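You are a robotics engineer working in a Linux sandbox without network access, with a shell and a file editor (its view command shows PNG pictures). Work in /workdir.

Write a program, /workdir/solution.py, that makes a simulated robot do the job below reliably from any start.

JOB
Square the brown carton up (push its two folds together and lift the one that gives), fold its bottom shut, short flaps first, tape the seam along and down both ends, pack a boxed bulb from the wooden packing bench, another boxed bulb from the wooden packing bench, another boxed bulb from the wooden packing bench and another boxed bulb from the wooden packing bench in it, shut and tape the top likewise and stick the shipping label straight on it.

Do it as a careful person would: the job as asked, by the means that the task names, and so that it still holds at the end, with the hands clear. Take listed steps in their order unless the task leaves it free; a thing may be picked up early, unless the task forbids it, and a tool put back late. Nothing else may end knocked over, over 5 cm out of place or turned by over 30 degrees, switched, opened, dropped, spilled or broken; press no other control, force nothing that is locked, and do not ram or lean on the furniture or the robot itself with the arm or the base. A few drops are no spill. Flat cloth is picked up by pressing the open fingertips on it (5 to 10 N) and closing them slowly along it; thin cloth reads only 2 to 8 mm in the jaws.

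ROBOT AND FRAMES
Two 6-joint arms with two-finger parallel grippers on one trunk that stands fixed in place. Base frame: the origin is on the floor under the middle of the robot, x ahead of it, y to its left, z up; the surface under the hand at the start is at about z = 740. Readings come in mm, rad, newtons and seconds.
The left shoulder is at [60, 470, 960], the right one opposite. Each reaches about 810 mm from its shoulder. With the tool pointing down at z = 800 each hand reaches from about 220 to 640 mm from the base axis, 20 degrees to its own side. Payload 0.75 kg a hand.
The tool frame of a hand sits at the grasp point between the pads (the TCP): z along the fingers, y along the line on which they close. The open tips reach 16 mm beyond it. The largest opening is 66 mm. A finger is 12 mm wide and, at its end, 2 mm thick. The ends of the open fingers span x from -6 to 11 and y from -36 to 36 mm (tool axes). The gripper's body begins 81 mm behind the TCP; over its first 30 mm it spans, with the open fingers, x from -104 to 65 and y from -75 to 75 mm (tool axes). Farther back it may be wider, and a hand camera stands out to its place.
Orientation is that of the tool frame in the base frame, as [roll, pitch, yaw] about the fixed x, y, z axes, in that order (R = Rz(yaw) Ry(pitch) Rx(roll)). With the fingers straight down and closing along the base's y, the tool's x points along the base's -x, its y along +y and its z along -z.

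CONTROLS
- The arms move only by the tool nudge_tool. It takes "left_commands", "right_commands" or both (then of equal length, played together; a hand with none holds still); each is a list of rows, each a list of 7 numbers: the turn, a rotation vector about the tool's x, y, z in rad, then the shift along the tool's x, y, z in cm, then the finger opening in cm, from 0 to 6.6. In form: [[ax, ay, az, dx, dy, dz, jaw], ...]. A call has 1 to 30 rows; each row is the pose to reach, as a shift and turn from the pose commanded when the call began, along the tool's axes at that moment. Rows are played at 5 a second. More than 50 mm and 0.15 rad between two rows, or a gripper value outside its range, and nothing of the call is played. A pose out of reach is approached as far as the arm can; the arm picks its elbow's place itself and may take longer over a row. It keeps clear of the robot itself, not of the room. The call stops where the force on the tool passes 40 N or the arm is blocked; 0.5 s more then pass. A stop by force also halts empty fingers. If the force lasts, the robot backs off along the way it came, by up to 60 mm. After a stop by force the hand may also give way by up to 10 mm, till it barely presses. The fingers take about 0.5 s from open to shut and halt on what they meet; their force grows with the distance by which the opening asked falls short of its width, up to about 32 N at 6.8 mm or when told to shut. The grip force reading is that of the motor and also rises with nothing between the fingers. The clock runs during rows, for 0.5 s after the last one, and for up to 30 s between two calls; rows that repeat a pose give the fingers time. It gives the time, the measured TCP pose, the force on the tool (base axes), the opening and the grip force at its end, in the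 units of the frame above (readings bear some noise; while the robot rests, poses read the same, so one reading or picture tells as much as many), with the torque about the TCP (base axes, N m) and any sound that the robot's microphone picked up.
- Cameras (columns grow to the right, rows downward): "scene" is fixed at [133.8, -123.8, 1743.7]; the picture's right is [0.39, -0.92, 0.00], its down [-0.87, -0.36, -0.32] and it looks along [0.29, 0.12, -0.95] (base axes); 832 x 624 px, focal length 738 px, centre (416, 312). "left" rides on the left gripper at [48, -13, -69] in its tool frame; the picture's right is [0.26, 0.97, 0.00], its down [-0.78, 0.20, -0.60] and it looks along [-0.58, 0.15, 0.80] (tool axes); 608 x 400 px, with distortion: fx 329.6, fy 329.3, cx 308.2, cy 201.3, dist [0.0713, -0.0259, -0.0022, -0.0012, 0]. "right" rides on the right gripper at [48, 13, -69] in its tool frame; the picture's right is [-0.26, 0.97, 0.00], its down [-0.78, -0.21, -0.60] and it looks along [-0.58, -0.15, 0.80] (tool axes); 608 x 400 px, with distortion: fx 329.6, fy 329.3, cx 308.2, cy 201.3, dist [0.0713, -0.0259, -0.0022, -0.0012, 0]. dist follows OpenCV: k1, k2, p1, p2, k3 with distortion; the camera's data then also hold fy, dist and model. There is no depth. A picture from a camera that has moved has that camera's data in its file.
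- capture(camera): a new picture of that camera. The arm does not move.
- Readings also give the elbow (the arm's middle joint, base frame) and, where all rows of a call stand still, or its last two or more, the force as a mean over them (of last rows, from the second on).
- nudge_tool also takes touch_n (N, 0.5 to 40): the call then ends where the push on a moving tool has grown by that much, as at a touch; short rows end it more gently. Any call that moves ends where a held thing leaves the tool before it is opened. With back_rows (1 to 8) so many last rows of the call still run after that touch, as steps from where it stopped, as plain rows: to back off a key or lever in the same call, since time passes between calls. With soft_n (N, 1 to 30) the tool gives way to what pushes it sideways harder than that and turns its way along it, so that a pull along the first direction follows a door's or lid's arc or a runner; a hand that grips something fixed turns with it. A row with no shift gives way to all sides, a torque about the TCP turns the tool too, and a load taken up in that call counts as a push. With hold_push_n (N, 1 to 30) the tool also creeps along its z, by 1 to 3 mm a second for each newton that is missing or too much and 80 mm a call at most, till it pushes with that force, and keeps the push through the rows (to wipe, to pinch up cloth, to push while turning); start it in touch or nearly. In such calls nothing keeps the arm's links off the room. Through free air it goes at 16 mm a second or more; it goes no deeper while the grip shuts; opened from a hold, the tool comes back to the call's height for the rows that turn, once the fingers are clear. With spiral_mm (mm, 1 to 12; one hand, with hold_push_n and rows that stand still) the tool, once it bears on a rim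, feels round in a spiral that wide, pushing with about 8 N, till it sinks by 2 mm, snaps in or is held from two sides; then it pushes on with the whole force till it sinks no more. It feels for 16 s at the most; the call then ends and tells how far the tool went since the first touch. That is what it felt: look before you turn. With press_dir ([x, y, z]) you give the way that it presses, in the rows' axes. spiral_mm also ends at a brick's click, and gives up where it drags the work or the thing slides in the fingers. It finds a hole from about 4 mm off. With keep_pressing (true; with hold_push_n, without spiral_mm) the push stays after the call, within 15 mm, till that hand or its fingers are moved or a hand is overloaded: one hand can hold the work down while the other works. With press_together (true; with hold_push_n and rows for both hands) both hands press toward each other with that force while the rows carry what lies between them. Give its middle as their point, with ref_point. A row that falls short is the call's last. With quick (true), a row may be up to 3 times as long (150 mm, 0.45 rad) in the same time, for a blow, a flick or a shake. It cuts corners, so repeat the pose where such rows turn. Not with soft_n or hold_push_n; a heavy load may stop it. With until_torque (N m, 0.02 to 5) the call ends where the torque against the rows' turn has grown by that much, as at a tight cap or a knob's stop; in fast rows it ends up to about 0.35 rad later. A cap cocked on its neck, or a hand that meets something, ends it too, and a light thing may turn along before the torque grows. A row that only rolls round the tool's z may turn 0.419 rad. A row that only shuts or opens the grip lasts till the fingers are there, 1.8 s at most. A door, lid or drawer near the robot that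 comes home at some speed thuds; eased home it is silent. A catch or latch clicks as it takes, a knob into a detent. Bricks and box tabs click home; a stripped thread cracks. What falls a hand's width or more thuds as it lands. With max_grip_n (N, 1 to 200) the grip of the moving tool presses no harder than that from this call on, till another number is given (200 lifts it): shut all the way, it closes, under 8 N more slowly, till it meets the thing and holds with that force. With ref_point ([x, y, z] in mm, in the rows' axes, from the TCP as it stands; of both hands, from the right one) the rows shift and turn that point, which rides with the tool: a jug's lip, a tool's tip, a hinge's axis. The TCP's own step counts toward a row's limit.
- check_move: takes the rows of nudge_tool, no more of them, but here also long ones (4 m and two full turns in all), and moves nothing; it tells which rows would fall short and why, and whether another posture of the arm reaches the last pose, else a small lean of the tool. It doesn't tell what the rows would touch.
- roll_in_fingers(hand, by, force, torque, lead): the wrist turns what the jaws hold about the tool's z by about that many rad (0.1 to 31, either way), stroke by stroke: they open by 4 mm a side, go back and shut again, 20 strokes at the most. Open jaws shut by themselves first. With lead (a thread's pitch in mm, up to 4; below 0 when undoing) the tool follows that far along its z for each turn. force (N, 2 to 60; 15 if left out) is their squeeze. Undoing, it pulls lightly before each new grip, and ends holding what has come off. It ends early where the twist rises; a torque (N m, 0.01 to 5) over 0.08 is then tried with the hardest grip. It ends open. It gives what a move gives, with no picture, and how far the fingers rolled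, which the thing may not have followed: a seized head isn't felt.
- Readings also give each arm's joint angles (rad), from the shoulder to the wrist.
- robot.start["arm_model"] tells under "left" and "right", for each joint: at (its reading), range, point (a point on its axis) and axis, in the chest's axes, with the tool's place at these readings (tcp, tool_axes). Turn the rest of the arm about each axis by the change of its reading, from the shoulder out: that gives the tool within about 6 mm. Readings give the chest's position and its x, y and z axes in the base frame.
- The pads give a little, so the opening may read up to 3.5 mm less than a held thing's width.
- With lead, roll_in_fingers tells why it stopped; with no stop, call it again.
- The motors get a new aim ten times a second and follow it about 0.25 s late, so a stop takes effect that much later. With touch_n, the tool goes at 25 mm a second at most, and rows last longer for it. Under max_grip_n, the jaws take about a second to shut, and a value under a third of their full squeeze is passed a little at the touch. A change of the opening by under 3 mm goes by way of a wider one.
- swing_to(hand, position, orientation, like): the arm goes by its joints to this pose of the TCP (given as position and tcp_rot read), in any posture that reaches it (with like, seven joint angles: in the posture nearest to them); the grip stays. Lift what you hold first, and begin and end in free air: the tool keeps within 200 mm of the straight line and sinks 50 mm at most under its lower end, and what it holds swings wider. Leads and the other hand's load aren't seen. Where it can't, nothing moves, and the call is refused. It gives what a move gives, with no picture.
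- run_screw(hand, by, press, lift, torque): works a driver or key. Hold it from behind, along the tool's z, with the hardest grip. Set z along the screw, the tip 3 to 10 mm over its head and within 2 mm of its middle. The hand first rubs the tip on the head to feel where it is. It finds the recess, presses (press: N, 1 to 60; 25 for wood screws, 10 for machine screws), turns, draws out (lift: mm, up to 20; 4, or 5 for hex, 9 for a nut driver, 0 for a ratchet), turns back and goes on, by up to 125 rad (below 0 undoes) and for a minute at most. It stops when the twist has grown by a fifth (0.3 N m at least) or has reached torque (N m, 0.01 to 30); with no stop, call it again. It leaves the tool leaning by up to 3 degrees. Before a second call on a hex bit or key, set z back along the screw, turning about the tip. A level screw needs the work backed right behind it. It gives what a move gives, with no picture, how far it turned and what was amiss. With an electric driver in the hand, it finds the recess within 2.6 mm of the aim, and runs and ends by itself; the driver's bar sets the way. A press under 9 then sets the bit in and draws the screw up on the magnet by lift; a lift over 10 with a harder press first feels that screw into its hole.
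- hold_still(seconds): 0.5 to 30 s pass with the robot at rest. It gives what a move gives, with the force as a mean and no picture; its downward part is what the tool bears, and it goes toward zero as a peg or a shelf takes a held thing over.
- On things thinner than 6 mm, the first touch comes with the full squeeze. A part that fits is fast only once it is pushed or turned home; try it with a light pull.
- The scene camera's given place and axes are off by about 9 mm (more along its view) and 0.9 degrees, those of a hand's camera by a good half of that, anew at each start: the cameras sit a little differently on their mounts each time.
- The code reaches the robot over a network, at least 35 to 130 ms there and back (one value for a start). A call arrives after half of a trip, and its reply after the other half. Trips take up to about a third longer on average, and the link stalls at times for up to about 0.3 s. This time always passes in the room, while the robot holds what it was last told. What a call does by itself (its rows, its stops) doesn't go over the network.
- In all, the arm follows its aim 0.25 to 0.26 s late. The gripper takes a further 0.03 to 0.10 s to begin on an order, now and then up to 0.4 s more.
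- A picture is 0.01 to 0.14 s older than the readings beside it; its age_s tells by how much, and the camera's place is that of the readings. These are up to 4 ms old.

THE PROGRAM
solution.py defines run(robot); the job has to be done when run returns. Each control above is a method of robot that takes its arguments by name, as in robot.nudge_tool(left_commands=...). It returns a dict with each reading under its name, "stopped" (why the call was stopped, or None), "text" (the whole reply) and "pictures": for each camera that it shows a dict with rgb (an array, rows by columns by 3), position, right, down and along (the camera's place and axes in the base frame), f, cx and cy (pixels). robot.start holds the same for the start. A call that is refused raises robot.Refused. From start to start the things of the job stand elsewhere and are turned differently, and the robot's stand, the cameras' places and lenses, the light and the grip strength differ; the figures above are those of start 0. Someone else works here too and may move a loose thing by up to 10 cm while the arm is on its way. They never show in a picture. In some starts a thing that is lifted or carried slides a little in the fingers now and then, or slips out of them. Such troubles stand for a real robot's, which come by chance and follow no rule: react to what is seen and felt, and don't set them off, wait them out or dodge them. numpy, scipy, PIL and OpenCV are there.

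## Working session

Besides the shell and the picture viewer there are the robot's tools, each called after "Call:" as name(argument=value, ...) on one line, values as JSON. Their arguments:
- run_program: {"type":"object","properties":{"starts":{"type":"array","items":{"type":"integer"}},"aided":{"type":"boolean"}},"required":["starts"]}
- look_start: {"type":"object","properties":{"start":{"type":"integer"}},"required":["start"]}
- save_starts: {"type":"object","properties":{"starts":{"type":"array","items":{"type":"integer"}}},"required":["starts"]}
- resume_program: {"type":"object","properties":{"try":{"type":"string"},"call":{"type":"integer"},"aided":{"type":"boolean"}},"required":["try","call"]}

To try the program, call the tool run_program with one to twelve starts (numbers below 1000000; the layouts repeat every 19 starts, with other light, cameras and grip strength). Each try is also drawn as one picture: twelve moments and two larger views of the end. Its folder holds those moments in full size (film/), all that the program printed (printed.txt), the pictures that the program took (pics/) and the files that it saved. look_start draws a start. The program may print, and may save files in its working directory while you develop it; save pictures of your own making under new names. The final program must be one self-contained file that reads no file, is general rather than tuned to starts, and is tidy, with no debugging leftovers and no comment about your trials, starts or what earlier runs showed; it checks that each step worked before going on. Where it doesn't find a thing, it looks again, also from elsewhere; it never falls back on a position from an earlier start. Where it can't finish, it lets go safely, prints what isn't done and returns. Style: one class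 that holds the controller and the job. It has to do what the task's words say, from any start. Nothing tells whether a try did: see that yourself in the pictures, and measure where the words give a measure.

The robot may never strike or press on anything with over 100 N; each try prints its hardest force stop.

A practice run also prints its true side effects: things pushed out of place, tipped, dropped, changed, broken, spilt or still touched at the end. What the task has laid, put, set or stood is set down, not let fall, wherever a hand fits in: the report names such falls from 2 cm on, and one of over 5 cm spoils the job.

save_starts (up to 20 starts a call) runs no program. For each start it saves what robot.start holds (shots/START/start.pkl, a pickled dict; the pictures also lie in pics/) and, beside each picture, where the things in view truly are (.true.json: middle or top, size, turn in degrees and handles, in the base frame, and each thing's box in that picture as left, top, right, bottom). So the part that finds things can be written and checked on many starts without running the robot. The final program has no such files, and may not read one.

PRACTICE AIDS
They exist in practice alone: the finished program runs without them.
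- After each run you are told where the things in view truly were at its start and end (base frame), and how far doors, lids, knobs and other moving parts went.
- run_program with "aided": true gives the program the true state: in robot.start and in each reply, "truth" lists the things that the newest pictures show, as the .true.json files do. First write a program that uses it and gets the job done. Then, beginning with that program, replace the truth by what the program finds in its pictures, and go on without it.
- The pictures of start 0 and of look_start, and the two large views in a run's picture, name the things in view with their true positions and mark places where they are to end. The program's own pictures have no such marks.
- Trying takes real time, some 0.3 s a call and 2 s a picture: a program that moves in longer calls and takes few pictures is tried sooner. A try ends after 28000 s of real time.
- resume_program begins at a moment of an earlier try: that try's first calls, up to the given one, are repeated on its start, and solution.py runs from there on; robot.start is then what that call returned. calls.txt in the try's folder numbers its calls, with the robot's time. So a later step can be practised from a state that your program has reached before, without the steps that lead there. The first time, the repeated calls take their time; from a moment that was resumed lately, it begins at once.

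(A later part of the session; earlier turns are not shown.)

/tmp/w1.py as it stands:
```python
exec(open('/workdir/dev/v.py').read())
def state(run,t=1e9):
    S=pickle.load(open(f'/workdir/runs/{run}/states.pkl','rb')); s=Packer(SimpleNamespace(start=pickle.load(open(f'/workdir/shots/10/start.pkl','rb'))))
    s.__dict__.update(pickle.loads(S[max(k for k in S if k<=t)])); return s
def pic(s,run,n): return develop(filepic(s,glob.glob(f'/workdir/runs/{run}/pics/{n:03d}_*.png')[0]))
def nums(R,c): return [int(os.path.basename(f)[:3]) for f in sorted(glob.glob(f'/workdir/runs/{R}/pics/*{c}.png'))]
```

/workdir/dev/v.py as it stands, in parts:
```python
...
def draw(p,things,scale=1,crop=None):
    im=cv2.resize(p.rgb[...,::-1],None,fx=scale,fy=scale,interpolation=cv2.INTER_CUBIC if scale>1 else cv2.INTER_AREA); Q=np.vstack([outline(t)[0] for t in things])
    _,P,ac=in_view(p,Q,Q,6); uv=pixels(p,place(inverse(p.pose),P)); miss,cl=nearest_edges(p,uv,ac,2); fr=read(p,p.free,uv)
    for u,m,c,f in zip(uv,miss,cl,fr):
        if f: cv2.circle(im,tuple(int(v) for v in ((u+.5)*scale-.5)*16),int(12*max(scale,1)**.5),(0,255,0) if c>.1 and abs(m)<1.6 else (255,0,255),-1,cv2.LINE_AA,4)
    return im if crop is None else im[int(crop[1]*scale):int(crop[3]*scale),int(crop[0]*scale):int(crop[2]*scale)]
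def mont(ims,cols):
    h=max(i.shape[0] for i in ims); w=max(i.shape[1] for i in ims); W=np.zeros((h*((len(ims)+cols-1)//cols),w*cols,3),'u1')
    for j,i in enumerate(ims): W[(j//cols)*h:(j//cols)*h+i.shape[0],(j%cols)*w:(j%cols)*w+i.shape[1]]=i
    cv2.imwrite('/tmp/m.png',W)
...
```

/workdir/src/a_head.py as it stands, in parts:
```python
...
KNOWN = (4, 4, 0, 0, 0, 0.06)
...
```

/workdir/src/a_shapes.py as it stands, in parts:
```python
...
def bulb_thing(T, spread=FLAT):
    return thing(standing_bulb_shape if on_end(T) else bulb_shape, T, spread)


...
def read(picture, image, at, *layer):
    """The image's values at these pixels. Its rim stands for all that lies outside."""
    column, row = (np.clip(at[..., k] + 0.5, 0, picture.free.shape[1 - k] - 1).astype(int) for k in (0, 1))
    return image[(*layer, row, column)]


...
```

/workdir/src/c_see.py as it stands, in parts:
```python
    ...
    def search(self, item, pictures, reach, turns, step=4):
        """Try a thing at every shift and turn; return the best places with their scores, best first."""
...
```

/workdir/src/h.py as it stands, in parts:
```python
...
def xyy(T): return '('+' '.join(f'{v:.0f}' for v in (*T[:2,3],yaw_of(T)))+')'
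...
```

```bash
cd /workdir; cat src/d_job.py | sed -n 1,120p; cat src/h.py | sed -n 1,194p
```

```text
    # ------------------------------------------------------------------ places on the bench

    def park(self, *hands):
        self.swing({h: pose([300, 420 * SIDE[h], 1000], DOWN) for h in hands or HANDS})

    def work_spot(self, height):
        """Where both hands reach all round the carton."""
        return flat(max(378, self.near_edge + 128), min(15, self.left_end - 352), BENCH + height, 0)

    def station(self, height):
        """Where the gun can reach down both ends of the carton."""
        return flat(0.55 * self.near_edge + 247, -215, BENCH + height, 46)

    # ------------------------------------------------------------------ the bulbs

    def around_bulb(self, index):
        """What a hand has to keep clear of at a bulb: the label's feeder, the carton and the other bulbs."""
        boxes = [(self.label @ pose([8, 0, -38]), [66, 60, 38])]
        if self.folds is not None:
            boxes.append((self.carton, HALF + FLAP * Z))
        return boxes + [(bulb, BULB) for k, bulb in self.bulbs.items() if k != index]

    def plan_bulb_grasp(self, index, leans):
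        """The plainest way in reach to take a bulb: the tool's pose, its hold, and the jaw.

        A hand that is twisted or tilted a little against the bulb turns it into line as it shuts.
        """
        ways = []
        hands = [(61, 0, 0), *product([OPEN], (0, 12, -12), (0, 14, -14))]
        sides = [turn(X, 90 * k) for k in range(4)] if on_end(self.bulbs[index]) else [np.eye(3), turn(Z, 180)]
        for (lean, back), side, (jaw, twist, tilt) in product(leans, sides, hands):
            hold = bulb_grasp(lean, back)
            grasp = self.bulbs[index] @ pose(R=side) @ pose(hold[2, 3] * Z, turn(Z, twist) @ turn(X, tilt))
            grasp = grasp @ shifted(hold, -hold[2, 3] * Z)
            angles = [solve("left", shifted(grasp, up * Z), 0.08) for up in (0, 75)]
            if all(q is not None and q[4] > 0.25 for q in angles):
                room = clearance(place(grasp, hand_outline(jaw)), self.around_bulb(index))
                cost = lean + 2 * abs(twist) + 2 * abs(tilt) + 5 * grasp[:2, 0].sum() - 6 * min(room, 9) - jaw
                ways.append((cost, grasp, hold, jaw))
        if not ways:
            raise Mishap("a bulb is out of reach")
        return min(ways, key=lambda way: way[0])[1:]

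    def pick_bulb(self, index, leans):
        grasp, hold, jaw = self.plan_bulb_grasp(index, leans)
        self.swing({"left": shifted(grasp, 75 * Z)}, OPEN)
        seen = self.confirm(bulb_thing(self.bulbs[index], KNOWN), "left")
        grasp, self.bulbs[index] = seen @ inverse(self.bulbs[index]) @ grasp, seen
        self.move("left", goal(shifted(grasp, 45 * Z), jaw=jaw), speed=90)
        self.move("left", grasp, speed=90, touch_n=18)
        self.grip("left", 0, 8)
        self.check_bulb()
        self.taken_from = grasp
        self.move("left", shifted(grasp, 75 * Z), speed=120)
        return hold

    def check_bulb(self):
        if not 42 < self.opening("left") < 56:
            raise Mishap("the bulb is not in the fingers")

    def release_bulb(self, jaw):
        self.check_bulb()
        if self.miss("left")[2] > 14:
            raise Mishap("something is under the bulb")
        self.grip("left", jaw)
        self.taken_from = None

    def set_down(self, grasp):
        self.swing({"left": shifted(grasp, 75 * Z)})
        self.move("left", shifted(grasp, 12 * Z), speed=120)
        self.move("left", grasp, speed=30)
        self.release_bulb(62)
        self.move("left", shifted(grasp, 75 * Z))

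    def set_aside(self, index):
        """Lay a bulb in a row at the bench's left end, out of the carton's way."""
        room = list(product(range(-52, 53, 26), range(-42, 43, 21), [0]))
        slots = [flat(max(275, self.near_edge + 36) + 73 * k, min(380, self.left_end - 52), BENCH + BULB[2], 90)
                 for k in range(4)]
        free = [slot for slot in slots if clearance(place(slot, room), self.around_bulb(index)) > 0]
        if not free:
            raise Mishap("there is no room for a bulb")
        leans = [(lean, back) for lean in range(0, 36, 7) for back in (lean / 2, 22)]
        hold = self.pick_bulb(index, [(44, 26), (50, 26)] if on_end(self.bulbs[index]) else leans)
        self.set_down(free[0] @ pose(R=turn(Z, 180)) @ hold)
        self.bulbs[index] = free[0]
        self.bulbs[index] = self.confirm(bulb_thing(free[0], KNOWN), "left")

    def clear_bulb(self, index):
        if self.again:
            self.look_for_bulbs()
        self.set_aside(index)

    def pack_bulb(self, index, end, side):
        """Set a bulb down in one quarter of the carton, the hand tilted to stay between the flaps."""
        if self.again:
            self.look_for_bulbs()
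            if on_end(self.bulbs[index]) or self.bulbs[index][1, 3] < self.left_end - 130:
                self.set_aside(index)
        tilt = 15
        hold = self.pick_bulb(index, [(20 if end < 0 else 0, 8)])
        rest = FLOOR + BULB[2] * (cos(tilt) + sin(tilt))

        def inside(y, z, lean=0):
            R = turn(X, -lean) @ turn(Y, -side * tilt) @ turn(Z, end * 90)
            return self.carton @ pose([side * 32, y, z], R) @ hold

        way = [inside(50, 195, 15), inside(end * 54, 85), inside(end * 54, rest + 12)]
        self.move("left", shifted(self.aimed("left"), 150 * Z))
        self.swing({"left": way[0]})
        self.unmoved()
        self.move("left", *way[1:], speed=80)
        self.move("left", inside(end * 54, rest - 1), speed=30)
        self.release_bulb(OPEN)
        del self.bulbs[index]
        self.move("left", *way[::-1], speed=100)
        self.move("left", shifted(way[0], 150 * Y))

    # ------------------------------------------------------------------ squaring the carton up


# ======================= development harness =======================
from scipy.optimize import least_squares
import pickle, os, sys, traceback, glob
np.set_printoptions(precision=2,suppress=True,linewidth=200)
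MOCK=os.getcwd().startswith('/tmp/mock')
_log=sys.stdout if MOCK else open('log.txt','w')
def say(*a): print(*a,file=_log,flush=True)
def f0(v): return '['+' '.join(str(int(round(float(x)))) for x in v)+']'
def hand_points(j):
    P=[]
    for z in (16,0,-25,-50,-80):
        for s in (1,-1):
            for x in (-6,min(6+(16-z)*.34,30)): P.append([x,s*(j/2+2+min((16-z)*.42,25)),z])
    P+=[[x,y,z] for x in (-35,35) for y in (-75,-35,0,35,75) for z in (-81,-105)]
    P+=[[x,y,z] for x in (-104,-70) for y in (-25,25) for z in (-95,-135)]+[[65,y,z] for y in (-30,30) for z in (-69,-120)]
    P+=[[35*cos(a),35*sin(a),z] for a in range(0,360,60) for z in (-150,-200,-235)]
    return np.array(P)
def boxdist(T,half,P):
    d=np.abs(place(inverse(T),P))-half
    return (np.linalg.norm(np.maximum(d,0),axis=1)+np.minimum(d.max(1),0)).min()
class Dev(Packer):
    QUIET=True; WATCH=('brown carton','shipping label')
    def __init__(s,robot):
        if RESUME and not MOCK:
            s.robot=robot; s.reply=robot.start
        else: super().__init__(robot); s.number=0
        s.truth={}; s.shown={}; s.states={}; s.tr=[]; s.note(robot.start)
        if RESUME and not MOCK:
            S=min((pickle.load(open(f,'rb')) for f in glob.glob(f'/workdir/runs/{RESUME}*/states.pkl')),key=lambda S:min(abs(k-s.reply['time'])+np.linalg.norm(pickle.loads(v).get('sent',{}).get('left',np.eye(4))[:3,3]-s.reply['left_position'])/100 for k,v in S.items())); s.states={k:v for k,v in S.items() if k<=s.reply['time']+.35}
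            say('resume',s.reply['time'],max(s.states)); s.__dict__.update(pickle.loads(s.states[max(s.states)])); s.doubts=[]; s.__dict__.setdefault('gun_home',None); s.__dict__.setdefault('has_label',False)
    def keep(s):
        s.states[round(s.reply['time'],1)]=pickle.dumps({k:v for k,v in s.__dict__.items() if k not in('robot','reply','states','shown','tr','pictures','doubts') and not callable(v) and k[0]!='_'})
        pickle.dump(s.states,open('states.pkl','wb'))
    def note(s,r):
        s.tr=r.get('truth',[])
        for t in s.tr:
            if t['name']=='boxed bulb': s.tb=getattr(s,'tb',[])[-11:]+[t]
            if t['name']!='boxed bulb': s.truth[t['name'].replace('brown carton ','')]=t
    def show(s):
        o=[]
        for t in s.tr:
            n=t['name'].replace('brown carton ','')
            if 'now' in t: o.append(f"{''.join(w[0] for w in n.split())}={t['now']:.0f}")
            elif n in s.WATCH: o.append(f"{n.split()[-1]}{f0(t['centre'])}y{t['yaw']:.0f}t{t['tilt']}")
        key=lambda x:x.split('=')[0].split('[')[0]; o=[x.replace('=-0','=0') for x in sorted(o)]
        new=[x for x in o if s.shown.get(key(x))!=x and key(x) not in('rw','bw')]; s.shown.update({key(x):x for x in o})
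        if new and not MOCK: say('   T:',' '.join(new))
    def obstacles(s):
        e=getattr(s,'near_edge',205)+35
        o={'plat':(pose([0,0,800]),[160,420,90])}
        if hasattr(s,'label'):
            o['feeder']=(s.label@pose([14,0,-38]),[72,60,38]); o['leaflet']=(pose([e+305+50+5,-190+s.dy,873],turn(Y,19.7)),[5,210,143])
            fn=[f.name for f in traceback.extract_stack()]
            if 'swing' in fn or 'square' in fn or 'carry' in fn:
                for k,b in s.bulbs.items(): o[f'bulb{k}']=(b,BULB)
                if s.load['right'] is None: o['roll']=(s.gun0@pose([-101,60,0]),[50,50,29]); o['handle']=(s.gun0@pose([-231,34,0]),[64,11,14])
            if ('swing' in fn or 'take_gun' in fn or 'put_gun_back' in fn) and s.folds is not None: o['carton']=(s.carton,[82,122,58 if s.folds[2]>=90 else 100 if s.folds[2]>45 else 136])
        return o
    def play(s,steps,**kw):
        for h in steps[0]:
            for i,st in enumerate(steps):
                if solve(h,st[h][0]) is None: say('UNREACHABLE',h,i,len(steps),f0(st[h][0][:3,3]),st[h][0][:3,2],'wrist',np.linalg.norm(place(st[h][0],-200*Z)-[60,470*SIDE[h],960]).round()); break
        if MOCK:
            o=[]
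            for h in steps[0]:
                Q=np.array([solve(h,st[h][0]) for st in steps if solve(h,st[h][0]) is not None]).reshape(-1,6)
                if len(Q) and (np.abs(np.diff(Q,axis=0)).max(initial=0)>.5 or (Q-JOINT_LOW).min()<.06 or (JOINT_HIGH-Q).min()<.06 or Q[:,4].min()<.15 or Q[:,2].min()<.45): o.append(f'{h} joints {Q.min(0)} {Q.max(0)}')
                P=np.vstack([place(st[h][0],hand_points(st[h][2] if st[h][2] is not None else s.jaw[h])) for st in steps])
                if s.load[h] is not None: P=np.vstack([P]+[place(st[h][0]@inverse(s.held),GUNP) for st in steps])
                if s.load[h] is not None and s.load[h][0]>3:
                    lo=min(place(st[h][0]@inverse(s.held),GUNP)[:,2].min() for st in steps)-BENCH
                    if lo<18: o.append(f'gun low {lo:.0f}')
                if h=='left' and s.has_label and 'swing' in [f.name for f in traceback.extract_stack()]: P=np.vstack([P]+[place(st[h][0],[[-38,0,115],[38,0,115]]) for st in steps])
                for n,(T,half) in s.obstacles().items():
                    d=boxdist(T,np.array(half),P)
                    if d<10: o.append(f'{h} {n} {d:.0f}')
            if len(steps[0])==2 or True:
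                d=min(np.linalg.norm(place(st.get('left',s.target['left'])[0],hand_points(66))[:,None]-place(st.get('right',s.target['right'])[0],hand_points(66)),axis=2).min() for st in steps)
                if d<35: o.append(f'hands {d:.0f}')
            if o: say('  !',s.where(),'; '.join(o))
        return super().play(steps,**kw)
    def where(s):
        st=[f for f in traceback.extract_stack() if f.name not in('play','follow','move','together','send','swing','where','watch','look','find','find_carton','see_carton','confirm','unmoved','grip','<module>','run','_run_code')]
        return f'{st[-1].name}:{st[-1].lineno}' if st else ''
    def send(s,rows,options):
        ok=super().send(rows,options); L=s.reply
        if not MOCK and not (s.QUIET and ok):
            say(f"t{L['time']:.1f} {s.where()} "+' | '.join(f"{h[0]} {f0(s.tool(h)[:3,3])} e{f0(s.tool(h)[:3,3]-s.aimed(h)[:3,3])} F{f0(L[h+'_ft_force'])} j{L[h+'_opening']}" for h in rows[0]))
        if L['stopped']: say('   STOP',L['stopped'][:160])
        for l in L['text'].split('\n'):
            if l and l!=L["stopped"] and not l.startswith(('left_','right_','time','chest','left joints allow','right joints allow','stops so far','heard: rip')): say('   >>',l[:200])
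        return ok
    def capture(s,camera):
        r=s.robot.capture(camera=camera); s.note(r); s.show(); return s.picture_from(camera,r['pictures'][camera])
    def look(s,*c): return [] if MOCK else super().look(*c)
    def press_down(s,hand,*a):
        super().press_down(hand,*a)
        if not MOCK and hand=='left': say('   hold',f0(s.miss(hand)),'z',round(s.tool(hand)[2,3]-s.carton[2,3],1),'F',f0(s.reply[hand+'_ft_force']))
    def grip(s,hand,jaw,force=200):
        o=super().grip(hand,jaw,force)
        if not MOCK and jaw==0: say('   grip',hand,o,s.reply[hand+'_gripper_force'])
        return 20 if MOCK and hand=='right' else o
    def survey(s):
        if not MOCK:
            t0=time.process_time(); super().survey(); say('  bench',round(s.near_edge),round(s.left_end),'blank',xyy(s.blank),'label',xyy(s.label),*[xyy(b) for b in s.bulbs.values()],'cpu',round(time.process_time()-t0))
            return say('  ',*[f0(s.error[c]*([1e3]*6+[1]*3+[1e3]*3)) for c in CAMERAS])
        k=int(os.environ.get('K',10))
        L={}; exec(open('/workdir/dev/layouts.py').read().replace("__name__=='__main__'","0"),L); o,b=L['things'](k)
        lw=o.get('left wall',o.get('back wall')); yaw=np.degrees(np.arctan2(-lw['axis'][1],-lw['axis'][0]))
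        s.blank=flat(*lw['centre'][:2],740,yaw)@pose([0,-120 if 'left wall' in o else 80,0])
        s.bulbs=dict(enumerate(sorted([flat(*t['centre'],t['yaw']) for t in b],key=lambda T:-T[1,3]))); t=o['shipping label']; s.label=flat(*t['centre'],t['yaw']+90)
        dx,dy=SHIFT.get(k,(0,0)); s.near_edge=205+dx; s.left_end=390+dy; s.dy=dy
        g=[float(v) for v in os.environ.get('G','424,-548,5').split(',')]; s.gun0=flat(g[0]+dx,g[1]+dy,769,g[2])@pose([142,-51,0])
        for h in HANDS: s.synchronise(h)
        s.park()
    def calibrate(s,*a):
        th=super().calibrate(*a); say('  fits',f0([t.fit*100 for t in th])); return th
    def find(s,items,hands=HANDS,**k):
        if not MOCK: return super().find(items,hands,**k)
        s.watch(items[0].guess[:3,3],hands); return items[0]
    def locate(s,item,pictures):
        g=item.guess; super().locate(item,pictures)
        say('   locate',getattr(item.shape,'__name__','stuck')[:6],xyy(pose_of(item)),'z',round(item.guess[2,3]),'d',f0(pose_of(item)[:2,3]-g[:2,3]),f0(item.more+item.change[6:]),'fit',round(item.fit,2),int(item.count)); return item
    def confirm(s,item,hand,*a):
        if MOCK: return item.guess
        g=item.guess
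        try: return super().confirm(item,hand,*a)
        finally: say('   confirm',item.shape.__name__[:5],xyy(pose_of(item)),'d',(pose_of(item)-g)[:2,3].round(1),round(wrap(yaw_of(pose_of(item))-yaw_of(g)),1),'fit',round(item.fit,2),int(item.count),'tint',round(colour_share(s._pic,item),2))
    def adjust(s,things,*a,**k): super().adjust(things,*a,**k); s._fit=things[0].fit; s._pic=a[0][0]
    def unmoved(s):
        if not MOCK: super().unmoved()
    def likeliest(s,item,pictures):
        if len(pictures)==1:
            n=s.search(item,pictures,(20,20),range(-6,7,2))[0]; f=s.search(item,pictures,(120,120),range(-39,40,3))[0]
            say('   hover',s.where(),round(n[0]),f0((n[1]-item.guess)[:2,3]),'far',round(f[0]),f0((f[1]-item.guess)[:2,3]))
        return super().likeliest(item,pictures)
    def find_gun(s):
        if MOCK:
            for eye in ((320,-500,1100),(410,-600,1080),(250,-620,1050)): s.swing({'right':viewpoint('right',np.array(eye),np.array([450,-530,BENCH]))},OPEN)
            return s.gun0
        G=super().find_gun(); t=s.truth.get('red tape gun'); say('   gun',xyy(G),xyy(flat(*t['centre'],t['yaw'])@pose([142,-51,0])) if t else ''); return G
    def measure_gun(s):
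        if MOCK: s.held=gun_grasp(float(os.environ.get('H',70))); return 1
        fit=super().measure_gun(); say('   gun in hand',fit,round(s._fit,2),'hang',round(s.hang(),1),'at',place(s.held,9*Z).round(1))
        if s.truth:
            s.capture('left'); H,x=s.true_gun(); say('     true',x[:3].round(1),place(H,9*Z).round(1),'roller err',(inverse(s.held)-inverse(H))[:3,3].round(1))
        return fit
    def tape_shows(s):
        r=MOCK or super().tape_shows(); say('   tape shows',r); return r
    def move(s,hand,*g,**k):
        super().move(hand,*g,**k)
        if not MOCK and k.get('speed')==15 and hand=='right':
            w=(s.aimed('right')@pose(R=turn(Y,0))@inverse(s.held))[:3,3]; m=(place(s.tool('right')@inverse(s.aimed('right')),w)-w)@s.carton[:3,:3]
            o=''
            if s.truth:
                s.capture('scene'); H,x=s.true_gun(); G=inverse(s.carton)@s.tool('right')@inverse(H); o=f'true roller {f0(G[:3,3])} hang,pry {f0(x[:2])}'
            say('   feel',m.round(1),'along',place(s.held,9*Z)[0].round(1),o)
    def pick_bulb(s,*a): s._hold=super().pick_bulb(*a); return s._hold
    def release_bulb(s,jaw):
        if s.truth and not MOCK and hasattr(s,'_hold'):
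            s.note(s.robot.capture(camera='left')); B=s.tool('left')@inverse(s._hold); t=min((t for t in s.tr if t['name']=='boxed bulb'),key=lambda t:np.linalg.norm(t['centre']-B[:3,3]),default=None)
            if t: say('   held bulb',f0(place(inverse(B),t['centre'])),'tilt',t.get('tilt'),'miss',f0(s.miss('left')))
        super().release_bulb(jaw)
    def label_shows(s): return MOCK or super().label_shows()
    def retreat(s):
        say('RETREAT',traceback.format_exc().strip().split('\n')[-1],[f'{f.name}:{f.lineno}' for f in traceback.extract_tb(sys.exc_info()[2])][2:]); s.retreats=getattr(s,'retreats',0)+1
        if s.retreats>MAXRETREAT: raise SystemError('too many retreats')
        super().retreat()
    def true_gun(s):
        t=s.truth['red tape gun']; T=s.tool('right')
        mk=lambda x:pose(x[3:],turn(X,x[2])@turn(Z,x[1])@gun_grasp(x[0])[:3,:3])
        def f(x):
            G=T@inverse(mk(x))
            return np.r_[place(G,[-142,51,0])-t['centre'],place(G,HANDLE)-t['handles'][0],np.degrees(np.arccos(G[2,2]))-t['tilt'],x[2]*.3,(x[4]-33)*.2]
        r=least_squares(f,[70,0,0,-220,34,0])
        return mk(r.x),r.x
    def run(s):
        steps=s.steps()
        for s.number in range(s.number,min(len(steps),UNTIL+1)):
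            what,step=steps[s.number]; s.keep(); say('==',s.number,what,round(s.reply['time'],1))
            if not s.attempt(what,step): return say('FAILED',what)
        s.number+=1; s.keep(); say('== end',round(s.reply['time'],1))
import time
def xyy(T): return '('+' '.join(f'{v:.0f}' for v in (*T[:2,3],yaw_of(T)))+')'
RESUME=None; UNTIL=99; MAXRETREAT=2
SHIFT={10:(0,100),1:(50,-50),5:(50,50),14:(50,50),8:(50,50),13:(50,50),3:(50,50),11:(50,50),2:(50,-50),6:(50,-50),16:(50,-50),17:(50,0),12:(50,0),9:(50,0)}
GUNP=np.array([[-101+53*cos(a),60.5+53*sin(a),z] for a in range(0,360,30) for z in (-28,28)]+[[x,y,z] for x in (11,-60) for y in (-11,11) for z in (-28,28)])
HANDLE=np.array([-236,34,0])
def go(s): s.run()
def run(robot):
    s=Dev(robot)
    try: go(s)
    except Exception as e: say('ABORT',repr(e)); say('' if isinstance(e,SystemError) else traceback.format_exc()[-900:]); print('ABORT',repr(e))
```

```bash
cd /workdir; grep -i "confirm" runs/085_start*/log.txt | cut -c1-190 | head -90
```

```text
runs/085_start1/log.txt:   confirm bulb_ (329 91 18) d [1.4 1.7] -0.2 fit 1.0 26 tint 0.96
runs/085_start1/log.txt:   confirm bulb_ (283 292 90) d [-1.9  3.6] 0.3 fit 1.0 26 tint 1.0
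runs/085_start1/log.txt:   confirm bulb_ (447 82 177) d [1.8 0.3] -0.3 fit 1.0 26 tint 0.96
runs/085_start1/log.txt:   confirm bulb_ (355 292 91) d [-3.  4.] 0.5 fit 1.0 26 tint 1.0
runs/085_start1/log.txt:   confirm bulb_ (499 -8 21) d [-0.5 -1.1] -0.5 fit 1.0 33 tint 0.91
runs/085_start1/log.txt:   confirm bulb_ (431 288 91) d [-0.1 -0.4] 1.0 fit 1.0 21 tint 0.96
runs/085_start1/log.txt:   confirm bulb_ (396 -25 5) d [23.3  2.3] -0.1 fit 0.56 52 tint 0.81
runs/085_start1/log.txt:RETREAT <run_path>.Mishap: it is not where it was ['set_aside:1012', 'pick_bulb:1785', 'pick_bulb:975', 'confirm:1754', 'confirm:834']
runs/085_start1/log.txt:   confirm bulb_ (374 -27 5) d [-0.   0.7] -0.4 fit 1.0 26 tint 0.96
runs/085_start1/log.txt:   confirm bulb_ (503 293 90) d [-1.2  5.1] 0.2 fit 1.0 26 tint 1.0
runs/085_start1/log.txt:   confirm gun_s (726 -604 29) d [ 0.2 -1.9] -0.2 fit 0.71 65 tint 1.0
runs/085_start1/log.txt:   confirm bulb_ (282 291 90) d [0.  2.9] 0.4 fit 1.0 34 tint 1.0
runs/085_start1/log.txt:   confirm bulb_ (355 291 91) d [0. 2.] -0.1 fit 1.0 34 tint 0.97
runs/085_start1/log.txt:   confirm bulb_ (431 288 91) d [0.8 2.4] -0.0 fit 1.0 23 tint 0.96
runs/085_start1/log.txt:   confirm bulb_ (503 293 90) d [ 0.1 -0.3] 0.0 fit 1.0 23 tint 0.96
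runs/085_start1/log.txt:   confirm gun_s (725 -610 28) d [ 0.4 -1.8] -0.2 fit 0.72 65 tint 1.0
runs/085_start1/log.txt:   confirm label (641 71 17) d [ 5.4 -4.9] -0.6 fit 0.93 29 tint 0.89
runs/085_start11/log.txt:   confirm bulb_ (351 245 13) d [22.7  5.5] -0.2 fit 0.63 52 tint 0.84
runs/085_start11/log.txt:RETREAT <run_path>.Mishap: it is not where it was ['set_aside:1012', 'pick_bulb:1785', 'pick_bulb:975', 'confirm:1754', 'confirm:834']
runs/085_start11/log.txt:   confirm bulb_ (351 245 13) d [22.2  6. ] -0.1 fit 0.62 52 tint 0.84
runs/085_start11/log.txt:RETREAT <run_path>.Mishap: it is not where it was ['set_aside:1012', 'pick_bulb:1785', 'pick_bulb:975', 'confirm:1754', 'confirm:834']
runs/085_start11/log.txt:   confirm bulb_ (351 245 13) d [22.3  6.3] -0.4 fit 0.73 52 tint 0.78
runs/085_start11/log.txt:RETREAT <run_path>.Mishap: it is not where it was ['set_aside:1012', 'pick_bulb:1785', 'pick_bulb:975', 'confirm:1754', 'confirm:834']
runs/085_start11/log.txt:   confirm bulb_ (350 245 13) d [22.   6.3] -0.3 fit 0.65 52 tint 0.87
runs/085_start11/log.txt:RETREAT <run_path>.Mishap: it is not where it was ['set_aside:1012', 'pick_bulb:1785', 'pick_bulb:975', 'confirm:1754', 'confirm:834']
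runs/085_start12/log.txt:   confirm bulb_ (365 147 150) d [0.6 0.6] -0.3 fit 1.0 28 tint 0.96
runs/085_start12/log.txt:   confirm bulb_ (291 291 90) d [-1.5  2.9] 0.3 fit 0.97 34 tint 1.0
runs/085_start12/log.txt:   confirm bulb_ (489 129 17) d [0.7 1.5] -0.3 fit 1.0 31 tint 0.93
runs/085_start12/log.txt:   confirm bulb_ (365 289 90) d [-0.8  1.8] 0.3 fit 0.98 50 tint 0.96
runs/085_start12/log.txt:   confirm bulb_ (382 35 177) d [0.8 0.9] -0.3 fit 1.0 36 tint 0.93
runs/085_start12/log.txt:   confirm bulb_ (436 290 91) d [-2.1  2.7] 0.6 fit 1.0 31 tint 0.96
runs/085_start12/log.txt:   confirm bulb_ (531 23 175) d [-0.5 -0.4] -0.2 fit 1.0 34 tint 0.97
runs/085_start12/log.txt:   confirm bulb_ (513 283 90) d [ 1.9 -4.3] -0.1 fit 1.0 31 tint 0.97
runs/085_start12/log.txt:   confirm gun_s (671 -699 -6) d [ 0.2 -0.5] -0.4 fit 0.84 85 tint 1.0
runs/085_start12/log.txt:   confirm bulb_ (291 291 90) d [ 0.2 -0.1] -0.1 fit 1.0 34 tint 1.0
runs/085_start12/log.txt:   confirm bulb_ (364 289 90) d [-0.2 -0.2] -0.2 fit 0.91 34 tint 0.97
runs/085_start12/log.txt:   confirm bulb_ (436 290 91) d [ 0.2 -0.4] 0.1 fit 1.0 24 tint 0.96
runs/085_start12/log.txt:   confirm bulb_ (513 284 90) d [-0.   0.1] 0.2 fit 1.0 25 tint 0.93
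runs/085_start12/log.txt:   confirm gun_s (672 -701 -7) d [ 1.  -0.6] -0.4 fit 0.94 85 tint 1.0
runs/085_start12/log.txt:   confirm gun_s (667 -699 -6) d [ 0.  -0.6] -0.4 fit 0.93 85 tint 1.0
runs/085_start12/log.txt:   confirm label (644 130 -2) d [16.6 -3. ] 0.0 fit 0.61 33 tint 0.9
runs/085_start12/log.txt:RETREAT <run_path>.Mishap: it is not where it was ['put_label_on:1496', 'take_label:1454', 'confirm:1754', 'confirm:834']
runs/085_start12/log.txt:   confirm label (644 130 -2) d [15.4 -3.9] -0.3 fit 0.6 35 tint 0.89
runs/085_start12/log.txt:RETREAT <run_path>.Mishap: it is not where it was ['put_label_on:1496', 'take_label:1454', 'confirm:1754', 'confirm:834']
runs/085_start12/log.txt:   confirm label (630 131 -2) d [ 1.9 -3.4] 0.1 fit 1.0 34 tint 0.86
runs/085_start13/log.txt:   confirm bulb_ (338 257 176) d [0.5 0.6] -0.2 fit 1.0 26 tint 0.96
runs/085_start13/log.txt:   confirm bulb_ (292 383 90) d [-1.7  2.9] 0.5 fit 1.0 26 tint 1.0
runs/085_start13/log.txt:   confirm bulb_ (543 222 13) d [21.2  5.4] 0.1 fit 0.61 51 tint 0.83
runs/085_start13/log.txt:RETREAT <run_path>.Mishap: it is not where it was ['set_aside:1012', 'pick_bulb:1785', 'pick_bulb:975', 'confirm:1754', 'confirm:834']
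runs/085_start13/log.txt:   confirm bulb_ (523 218 13) d [1.  0.3] 0.1 fit 1.0 26 tint 0.89
runs/085_start13/log.txt:   confirm bulb_ (365 404 91) d [-1.5 24.2] 0.6 fit 0.54 52 tint 0.93
runs/085_start13/log.txt:RETREAT <run_path>.Mishap: it is not where it was ['set_aside:1015', 'confirm:1754', 'confirm:834']
runs/085_start13/log.txt:   confirm bulb_ (365 381 91) d [0.1 1. ] -0.0 fit 1.0 25 tint 0.96
runs/085_start13/log.txt:   confirm bulb_ (365 405 90) d [ 0.1 24. ] 0.1 fit 0.52 52 tint 1.0
runs/085_start13/log.txt:RETREAT <run_path>.Mishap: it is not where it was ['set_aside:1012', 'pick_bulb:1785', 'pick_bulb:975', 'confirm:1754', 'confirm:834']
runs/085_start16/log.txt:   confirm bulb_ (501 166 5) d [2.6 1.3] -0.3 fit 1.0 34 tint 0.96
runs/085_start16/log.txt:   confirm bulb_ (290 291 90) d [-2.1  2.9] -0.1 fit 0.97 35 tint 1.0
runs/085_start16/log.txt:   confirm bulb_ (366 166 23) d [2.1 2.6] -0.4 fit 1.0 36 tint 0.96
runs/085_start16/log.txt:   confirm bulb_ (364 290 90) d [-1.   1.7] 0.1 fit 1.0 30 tint 1.0
runs/085_start16/log.txt:   confirm bulb_ (452 24 167) d [-18.7   4.9] 0.1 fit 0.69 26 tint 0.93
runs/085_start16/log.txt:RETREAT <run_path>.Mishap: it is not where it was ['set_aside:1012', 'pick_bulb:1785', 'pick_bulb:975', 'confirm:1754', 'confirm:834']
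runs/085_start16/log.txt:   confirm bulb_ (453 24 167) d [-18.    2.6] 0.4 fit 0.76 25 tint 0.96
runs/085_start16/log.txt:   confirm bulb_ (438 297 91) d [-0.9  8.4] 0.6 fit 0.61 23 tint 0.93
runs/085_start16/log.txt:RETREAT <run_path>.Mishap: it is not where it was ['set_aside:1015', 'confirm:1754', 'confirm:834']
runs/085_start16/log.txt:   confirm bulb_ (438 273 91) d [0.3 2.7] -0.0 fit 1.0 31 tint 1.0
runs/085_start16/log.txt:   confirm bulb_ (437 287 90) d [-1.  -1.1] -0.3 fit 1.0 26 tint 0.96
runs/085_start16/log.txt:   confirm bulb_ (365 6 162) d [21.8 -7.7] -0.9 fit 0.63 52 tint 0.88
runs/085_start16/log.txt:RETREAT <run_path>.Mishap: it is not where it was ['set_aside:1012', 'pick_bulb:1785', 'pick_bulb:975', 'confirm:1754', 'confirm:834']
runs/085_start16/log.txt:   confirm bulb_ (343 13 162) d [ 0.3 -0.3] -1.1 fit 1.0 33 tint 0.96
runs/085_start16/log.txt:   confirm bulb_ (511 292 91) d [-0.8  3.3] 0.6 fit 1.0 32 tint 0.96
runs/085_start16/log.txt:   confirm gun_s (694 -641 -7) d [-0.3  1.3] 0.0 fit 0.81 84 tint 1.0
runs/085_start16/log.txt:   confirm bulb_ (290 291 90) d [-0.5  2.8] 0.5 fit 1.0 34 tint 0.97
runs/085_start16/log.txt:   confirm bulb_ (364 290 90) d [-0.4  2.3] -0.0 fit 0.97 34 tint 0.97
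runs/085_start16/log.txt:   confirm bulb_ (437 287 90) d [0.4 2.2] 0.2 fit 1.0 26 tint 1.0
runs/085_start16/log.txt:   confirm bulb_ (511 291 91) d [ 0.2 -0.2] 0.1 fit 1.0 24 tint 0.96
runs/085_start16/log.txt:   confirm gun_s (699 -624 -3) d [-0.5  1.2] -0.1 fit 0.79 87 tint 1.0
runs/085_start16/log.txt:   confirm label (638 98 23) d [ 5.8 -4.2] -0.1 fit 0.77 31 tint 0.86
runs/085_start2/log.txt:   confirm bulb_ (365 144 20) d [20.9  8. ] -2.6 fit 0.46 52 tint 0.94
runs/085_start2/log.txt:RETREAT <run_path>.Mishap: it is not where it was ['set_aside:1012', 'pick_bulb:1785', 'pick_bulb:975', 'confirm:1754', 'confirm:834']
runs/085_start2/log.txt:   confirm bulb_ (344 135 22) d [-0.4  1.4] -0.3 fit 1.0 26 tint 0.93
runs/085_start2/log.txt:   confirm bulb_ (289 290 91) d [1.4 2.5] 1.0 fit 1.0 26 tint 0.96
runs/085_start2/log.txt:   confirm bulb_ (459 110 14) d [-0.3  0.7] 0.0 fit 1.0 26 tint 0.93
runs/085_start2/log.txt:   confirm bulb_ (360 290 91) d [-0.6  2.5] 0.9 fit 1.0 28 tint 0.96
runs/085_start2/log.txt:   confirm bulb_ (469 24 176) d [0.2 0.7] 0.7 fit 1.0 21 tint 0.96
runs/085_start2/log.txt:   confirm bulb_ (434 289 90) d [0.2 1.1] -0.2 fit 1.0 21 tint 0.96
runs/085_start2/log.txt:   confirm bulb_ (337 4 12) d [-0.9  0.7] 0.1 fit 1.0 26 tint 0.93
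runs/085_start2/log.txt:   confirm bulb_ (508 290 91) d [0.6 2.3] 0.8 fit 1.0 26 tint 0.96
runs/085_start2/log.txt:   confirm gun_s (648 -672 -15) d [-0.1 -0.3] -0.2 fit 0.88 93 tint 1.0
runs/085_start25/log.txt:   confirm bulb_ (379 148 149) d [ 19.5 -11.5] -0.2 fit 0.6 52 tint 0.87
runs/085_start25/log.txt:RETREAT <run_path>.Mishap: it is not where it was ['set_aside:1012', 'pick_bulb:1785', 'pick_bulb:975', 'confirm:1754', 'confirm:834']
```

```bash
cd /workdir; cat > /tmp/t9.py <<'E'
exec(open('/tmp/w1.py').read())
R='085_start11'; s=state(R)
print(nums(R,'left')[-10:]); print({k:xyy(b) for k,b in s.bulbs.items()})
n=[n for n in nums(R,'left')][9]
p=pic(s,R,n); print(n)
it=bulb_thing(s.bulbs[0],KNOWN); r=s.search(it,[p],(24,24),range(-6,7,2),1.5)
print([(round(a,1),(T-it.guess)[:2,3]) for a,T in r[:3]], s.search(it,[p],(5,5),range(-6,7,2),1.5)[0][0])
b=bulb_thing(r[0][1],KNOWN)
mont([draw(p,[it]),draw(p,[b])],2)
E
python3 /tmp/t9.py
```

```text
[78, 90, 94, 98, 110, 114, 118, 130, 134, 138]
{0: array([328. , 239.3,  13.2]), 1: array([537. , 177.3, 166.8]), 2: array([332.7, 135. ,   0.3]), 3: array([491.2,  75.5,  58.3])}
78
[(np.float64(22.6), array([24.,  6.])), (np.float64(22.4), array([1.5, 0. ])), (np.float64(22.0), array([24. ,  4.5]))] 21.76
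```

View /tmp/m.png

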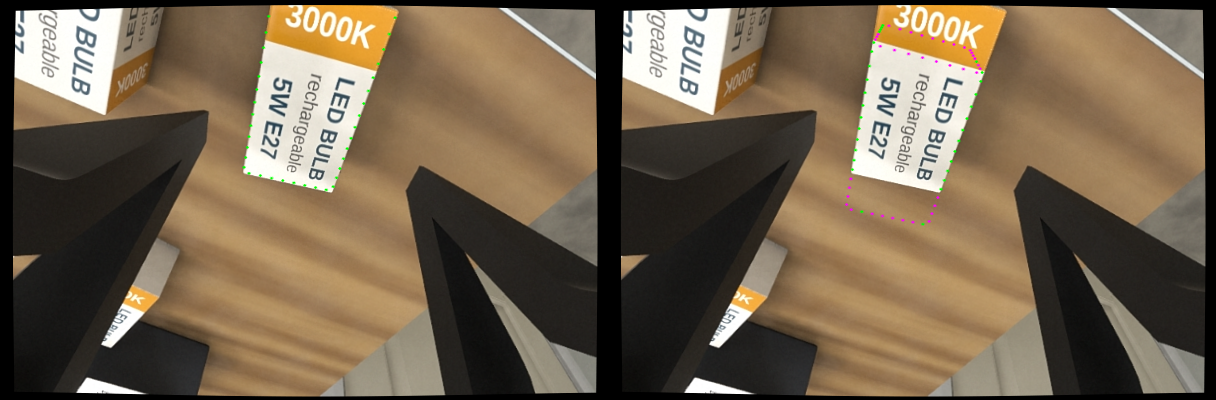

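```bash
cd /workdir; for k in 2 9; do echo "--- $k"; awk '/== 10/,0' runs/085_start$k/log.txt | cut -c1-200 | head -40; done; echo --- 13;  awk '/== 2/,0' runs/085_start13/log.txt | cut -c1-200|head -30; echo --- 25; awk '/== 2/,0' runs/085_start25/log.txt | cut -c1-200|head -30
```

```text
--- 2
== 10 tape the bottom 492.6
   hover likeliest:1762 66 [4 0] far 66 [4 0]
   T: bbf=50 carton[328 -265 876]y-44t90 fbf=50
   T: btf=-1
   locate carton (382 -205 46) z 876 d [-4 10] [0 0 48 48 90 86] fit 0.86 1313
   locate carton (279 2 13) z 876 d [-95 19] [1 0 10 37 73 83] fit 0.42 1308
   T: ftf=2
   gun (649 -672 -14) (650 -673 -14)
   confirm gun_s (648 -672 -15) d [-0.1 -0.3] -0.2 fit 0.88 93 tint 1.0
   grip right 23.4 13.5
   grip right 22.0 22.2
t554.3 take_gun:1295 r [429 -611 1011] e[2 -2 3] F[0 0 0] j0.0
   STOP stopped in row 8 (right hand): the held thing left the tool; the commanded pose is now the measured one
RETREAT <run_path>.Mishap: the arm was stopped ['tape:1433', 'fetch_gun:1323', 'take_gun:1295', 'move:1778', 'move:602', 'follow:599', 'play:1708', 'play:575']
   locate carton (382 -205 46) z 876 d [0 0] [0 0 48 48 90 86] fit 0.86 1298
   locate carton (382 -205 46) z 876 d [0 0] [0 0 48 48 90 86] fit 0.85 1312
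RETREAT <run_path>.Mishap: the tape gun is not to be seen ['tape:1433', 'fetch_gun:1323', 'find_gun:1768', 'find_gun:898']
   locate carton (382 -205 46) z 876 d [0 0] [0 0 48 48 90 86] fit 0.84 1302
   locate carton (382 -205 46) z 876 d [0 0] [0 0 48 48 90 86] fit 0.85 1304
RETREAT <run_path>.Mishap: the tape gun is not to be seen ['tape:1433', 'fetch_gun:1323', 'find_gun:1768', 'find_gun:898']
   locate carton (382 -205 46) z 876 d [0 0] [0 0 48 48 90 87] fit 0.87 1308
   locate carton (382 -205 46) z 876 d [0 0] [0 0 48 48 86 86] fit 0.87 1316
RETREAT <run_path>.Mishap: the tape gun is not to be seen ['tape:1433', 'fetch_gun:1323', 'find_gun:1768', 'find_gun:898']
ABORT SystemError('too many retreats')

--- 9
== 10 tape the bottom 517.5
   hover likeliest:1762 104 [0 0] far 104 [0 0]
   T: bbf=50 carton[330 -271 876]y-44t90 fbf=50 ftf=1
   locate carton (391 -210 46) z 876 d [3 5] [0 0 48 49 91 87] fit 0.88 1256
   locate carton (301 -47 12) z 876 d [-87 -60] [1 0 7 39 63 80] fit 0.36 1301
   gun (745 -597 8) (739 -602 8)
   confirm gun_s (745 -597 9) d [0.6 0.3] 0.3 fit 0.9 90 tint 1.0
   grip right 22.0 13.1
   grip right 21.7 19.3
   gun in hand True 0.88 hang 74.9 at [-220.    34.   -12.3]
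     true [74.8  0.1  0.3] [-220.2   28.   -18.4] roller err [-6.7  5.8  1.7]
   T: btf=-1
   hover likeliest:1762 38 [0 0] far 38 [0 0]
   hold [-2 0 2] z 72.9 F [0 -2 22]
   T: bbf=90 btf=0 fbf=90 rbf=90
   feel [ 2.3 24.1  4.6] along -220.0 true roller [2 -132 -58] hang,pry [76 -12]
   feel [ 3.6 23.4  0.7] along -220.0 true roller [4 -139 -63] hang,pry [77 -14]
   hold [-1 0 0] z 68.3 F [1 -2 24]
   T: btf=1 carton[295 -232 876]y-38t90 fbf=70 lbf=90 lw=89
   feel [-9.9 -2.4 -8.5] along -220.0 true roller [17 -96 2] hang,pry [82 -7]
   T: fbf=75
   feel [-6.3  1.  -9.2] along -212.2 true roller [19 -95 -5] hang,pry [82 -6]
t655.2 roll:1366 r [279 -94 1148] e[16 -15 -6] F[0 1 1] j4.9
   STOP stopped in row 23 (right hand): the held thing left the tool; the commanded pose is now the measured one
RETREAT <run_path>.Mishap: the arm was stopped ['tape:1435', 'run_tape:1397', 'roll:1366', 'move:1778', 'move:602', 'follow:599', 'play:1708', 'play:575']
   T: bbf=52 btf=-1 carton[269 -238 876]y-44t90 fbf=52 lbf=88 lw=90 rbf=88
   locate carton (331 -177 46) z 876 d [-51 25] [0 0 90 90 90 90] fit 0.68 1212
   locate carton (331 -177 46) z 876 d [-60 33] [0 0 50 51 91 90] fit 0.81 1262
   T: rtf=1
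   hover likeliest:1762 66 [0 0] far 66 [0 0]
   T: bbf=51 carton[301 -284 876]y-47t90 fbf=51 lbf=87 rbf=87
   locate carton (365 -226 44) z 876 d [-23 -11] [0 0 50 50 86 87] fit 0.83 1295
   locate carton (364 -225 43) z 876 d [33 -48] [0 0 50 50 86 87] fit 0.85 1300
   hover likeliest:1762 59 [0 0] far 59 [0 0]
   T: carton[302 -300 876]y-44t90
   locate carton (363 -239 46) z 876 d [-25 -24] [0 0 50 50 86 90] fit 0.86 1346
   locate carton (363 -239 47) z 876 d [-2 -12] [0 0 50 50 86 90] fit 0.85 1349
RETREAT <run_path>.Mishap: the tape gun is not to be seen ['tape:1433', 'fetch_gun:1323', 'find_gun:1768', 'find_gun:898']
   locate carton (363 -239 46) z 876 d [0 0] [0 0 49 50 86 87] fit 0.86 1353
   locate carton (363 -239 46) z 876 d [0 0] [0 0 49 50 86 87] fit 0.87 1353
--- 13
== 2 move the bulbs out of the way 147.4
   confirm bulb_ (543 222 13) d [21.2  5.4] 0.1 fit 0.61 51 tint 0.83
RETREAT <run_path>.Mishap: it is not where it was ['set_aside:1012', 'pick_bulb:1785', 'pick_bulb:975', 'confirm:1754', 'confirm:834']
   confirm bulb_ (523 218 13) d [1.  0.3] 0.1 fit 1.0 26 tint 0.89
   grip left 47.4 6.9
   held bulb [-1 0 1] tilt 0 miss [-1 0 -1]
   confirm bulb_ (365 404 91) d [-1.5 24.2] 0.6 fit 0.54 52 tint 0.93
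RETREAT <run_path>.Mishap: it is not where it was ['set_aside:1015', 'confirm:1754', 'confirm:834']
   confirm bulb_ (365 381 91) d [0.1 1. ] -0.0 fit 1.0 25 tint 0.96
   grip left 47.4 6.7
t237.4 set_down:998 l [295 378 804] e[1 -2 11] F[2 -1 5] j47.4
   STOP stopped in row 3 (left hand): the force on the tool passed its limit at 40 N (the readings are from after the stop); the commanded pose is now the measured one
RETREAT <run_path>.Mishap: the arm was stopped ['set_aside:1013', 'set_down:998', 'move:1778', 'move:602', 'follow:599', 'play:1708', 'play:575']
   held bulb [0 0 25] tilt 0 miss [-1 0 -1]
   confirm bulb_ (365 405 90) d [ 0.1 24. ] 0.1 fit 0.52 52 tint 1.0
RETREAT <run_path>.Mishap: it is not where it was ['set_aside:1012', 'pick_bulb:1785', 'pick_bulb:975', 'confirm:1754', 'confirm:834']
FAILED move the bulbs out of the way
--- 25
== 2 move the bulbs out of the way 197.0
   confirm bulb_ (490 118 172) d [-0.1 -0.4] -0.1 fit 1.0 25 tint 0.96
   grip left 47.2 6.6
t215.7 set_down:997 l [379 271 859] e[20 -16 3] F[-3 0 0] j30.1
   STOP stopped in row 20 (left hand): the held thing left the tool; the commanded pose is now the measured one
RETREAT <run_path>.Mishap: the arm was stopped ['set_aside:1013', 'set_down:997', 'swing:614', 'follow:599', 'play:1708', 'play:575']
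   confirm bulb_ (413 257 75) d [ 6.2 22. ] 0.3 fit 0.5 52 tint 0.93
RETREAT <run_path>.Mishap: it is not where it was ['set_aside:1012', 'pick_bulb:1785', 'pick_bulb:975', 'confirm:1754', 'confirm:834']
   confirm bulb_ (413 256 75) d [ 6.2 22.1] 0.4 fit 0.6 52 tint 0.97
RETREAT <run_path>.Mishap: it is not where it was ['set_aside:1012', 'pick_bulb:1785', 'pick_bulb:975', 'confirm:1754', 'confirm:834']
ABORT SystemError('too many retreats')
```

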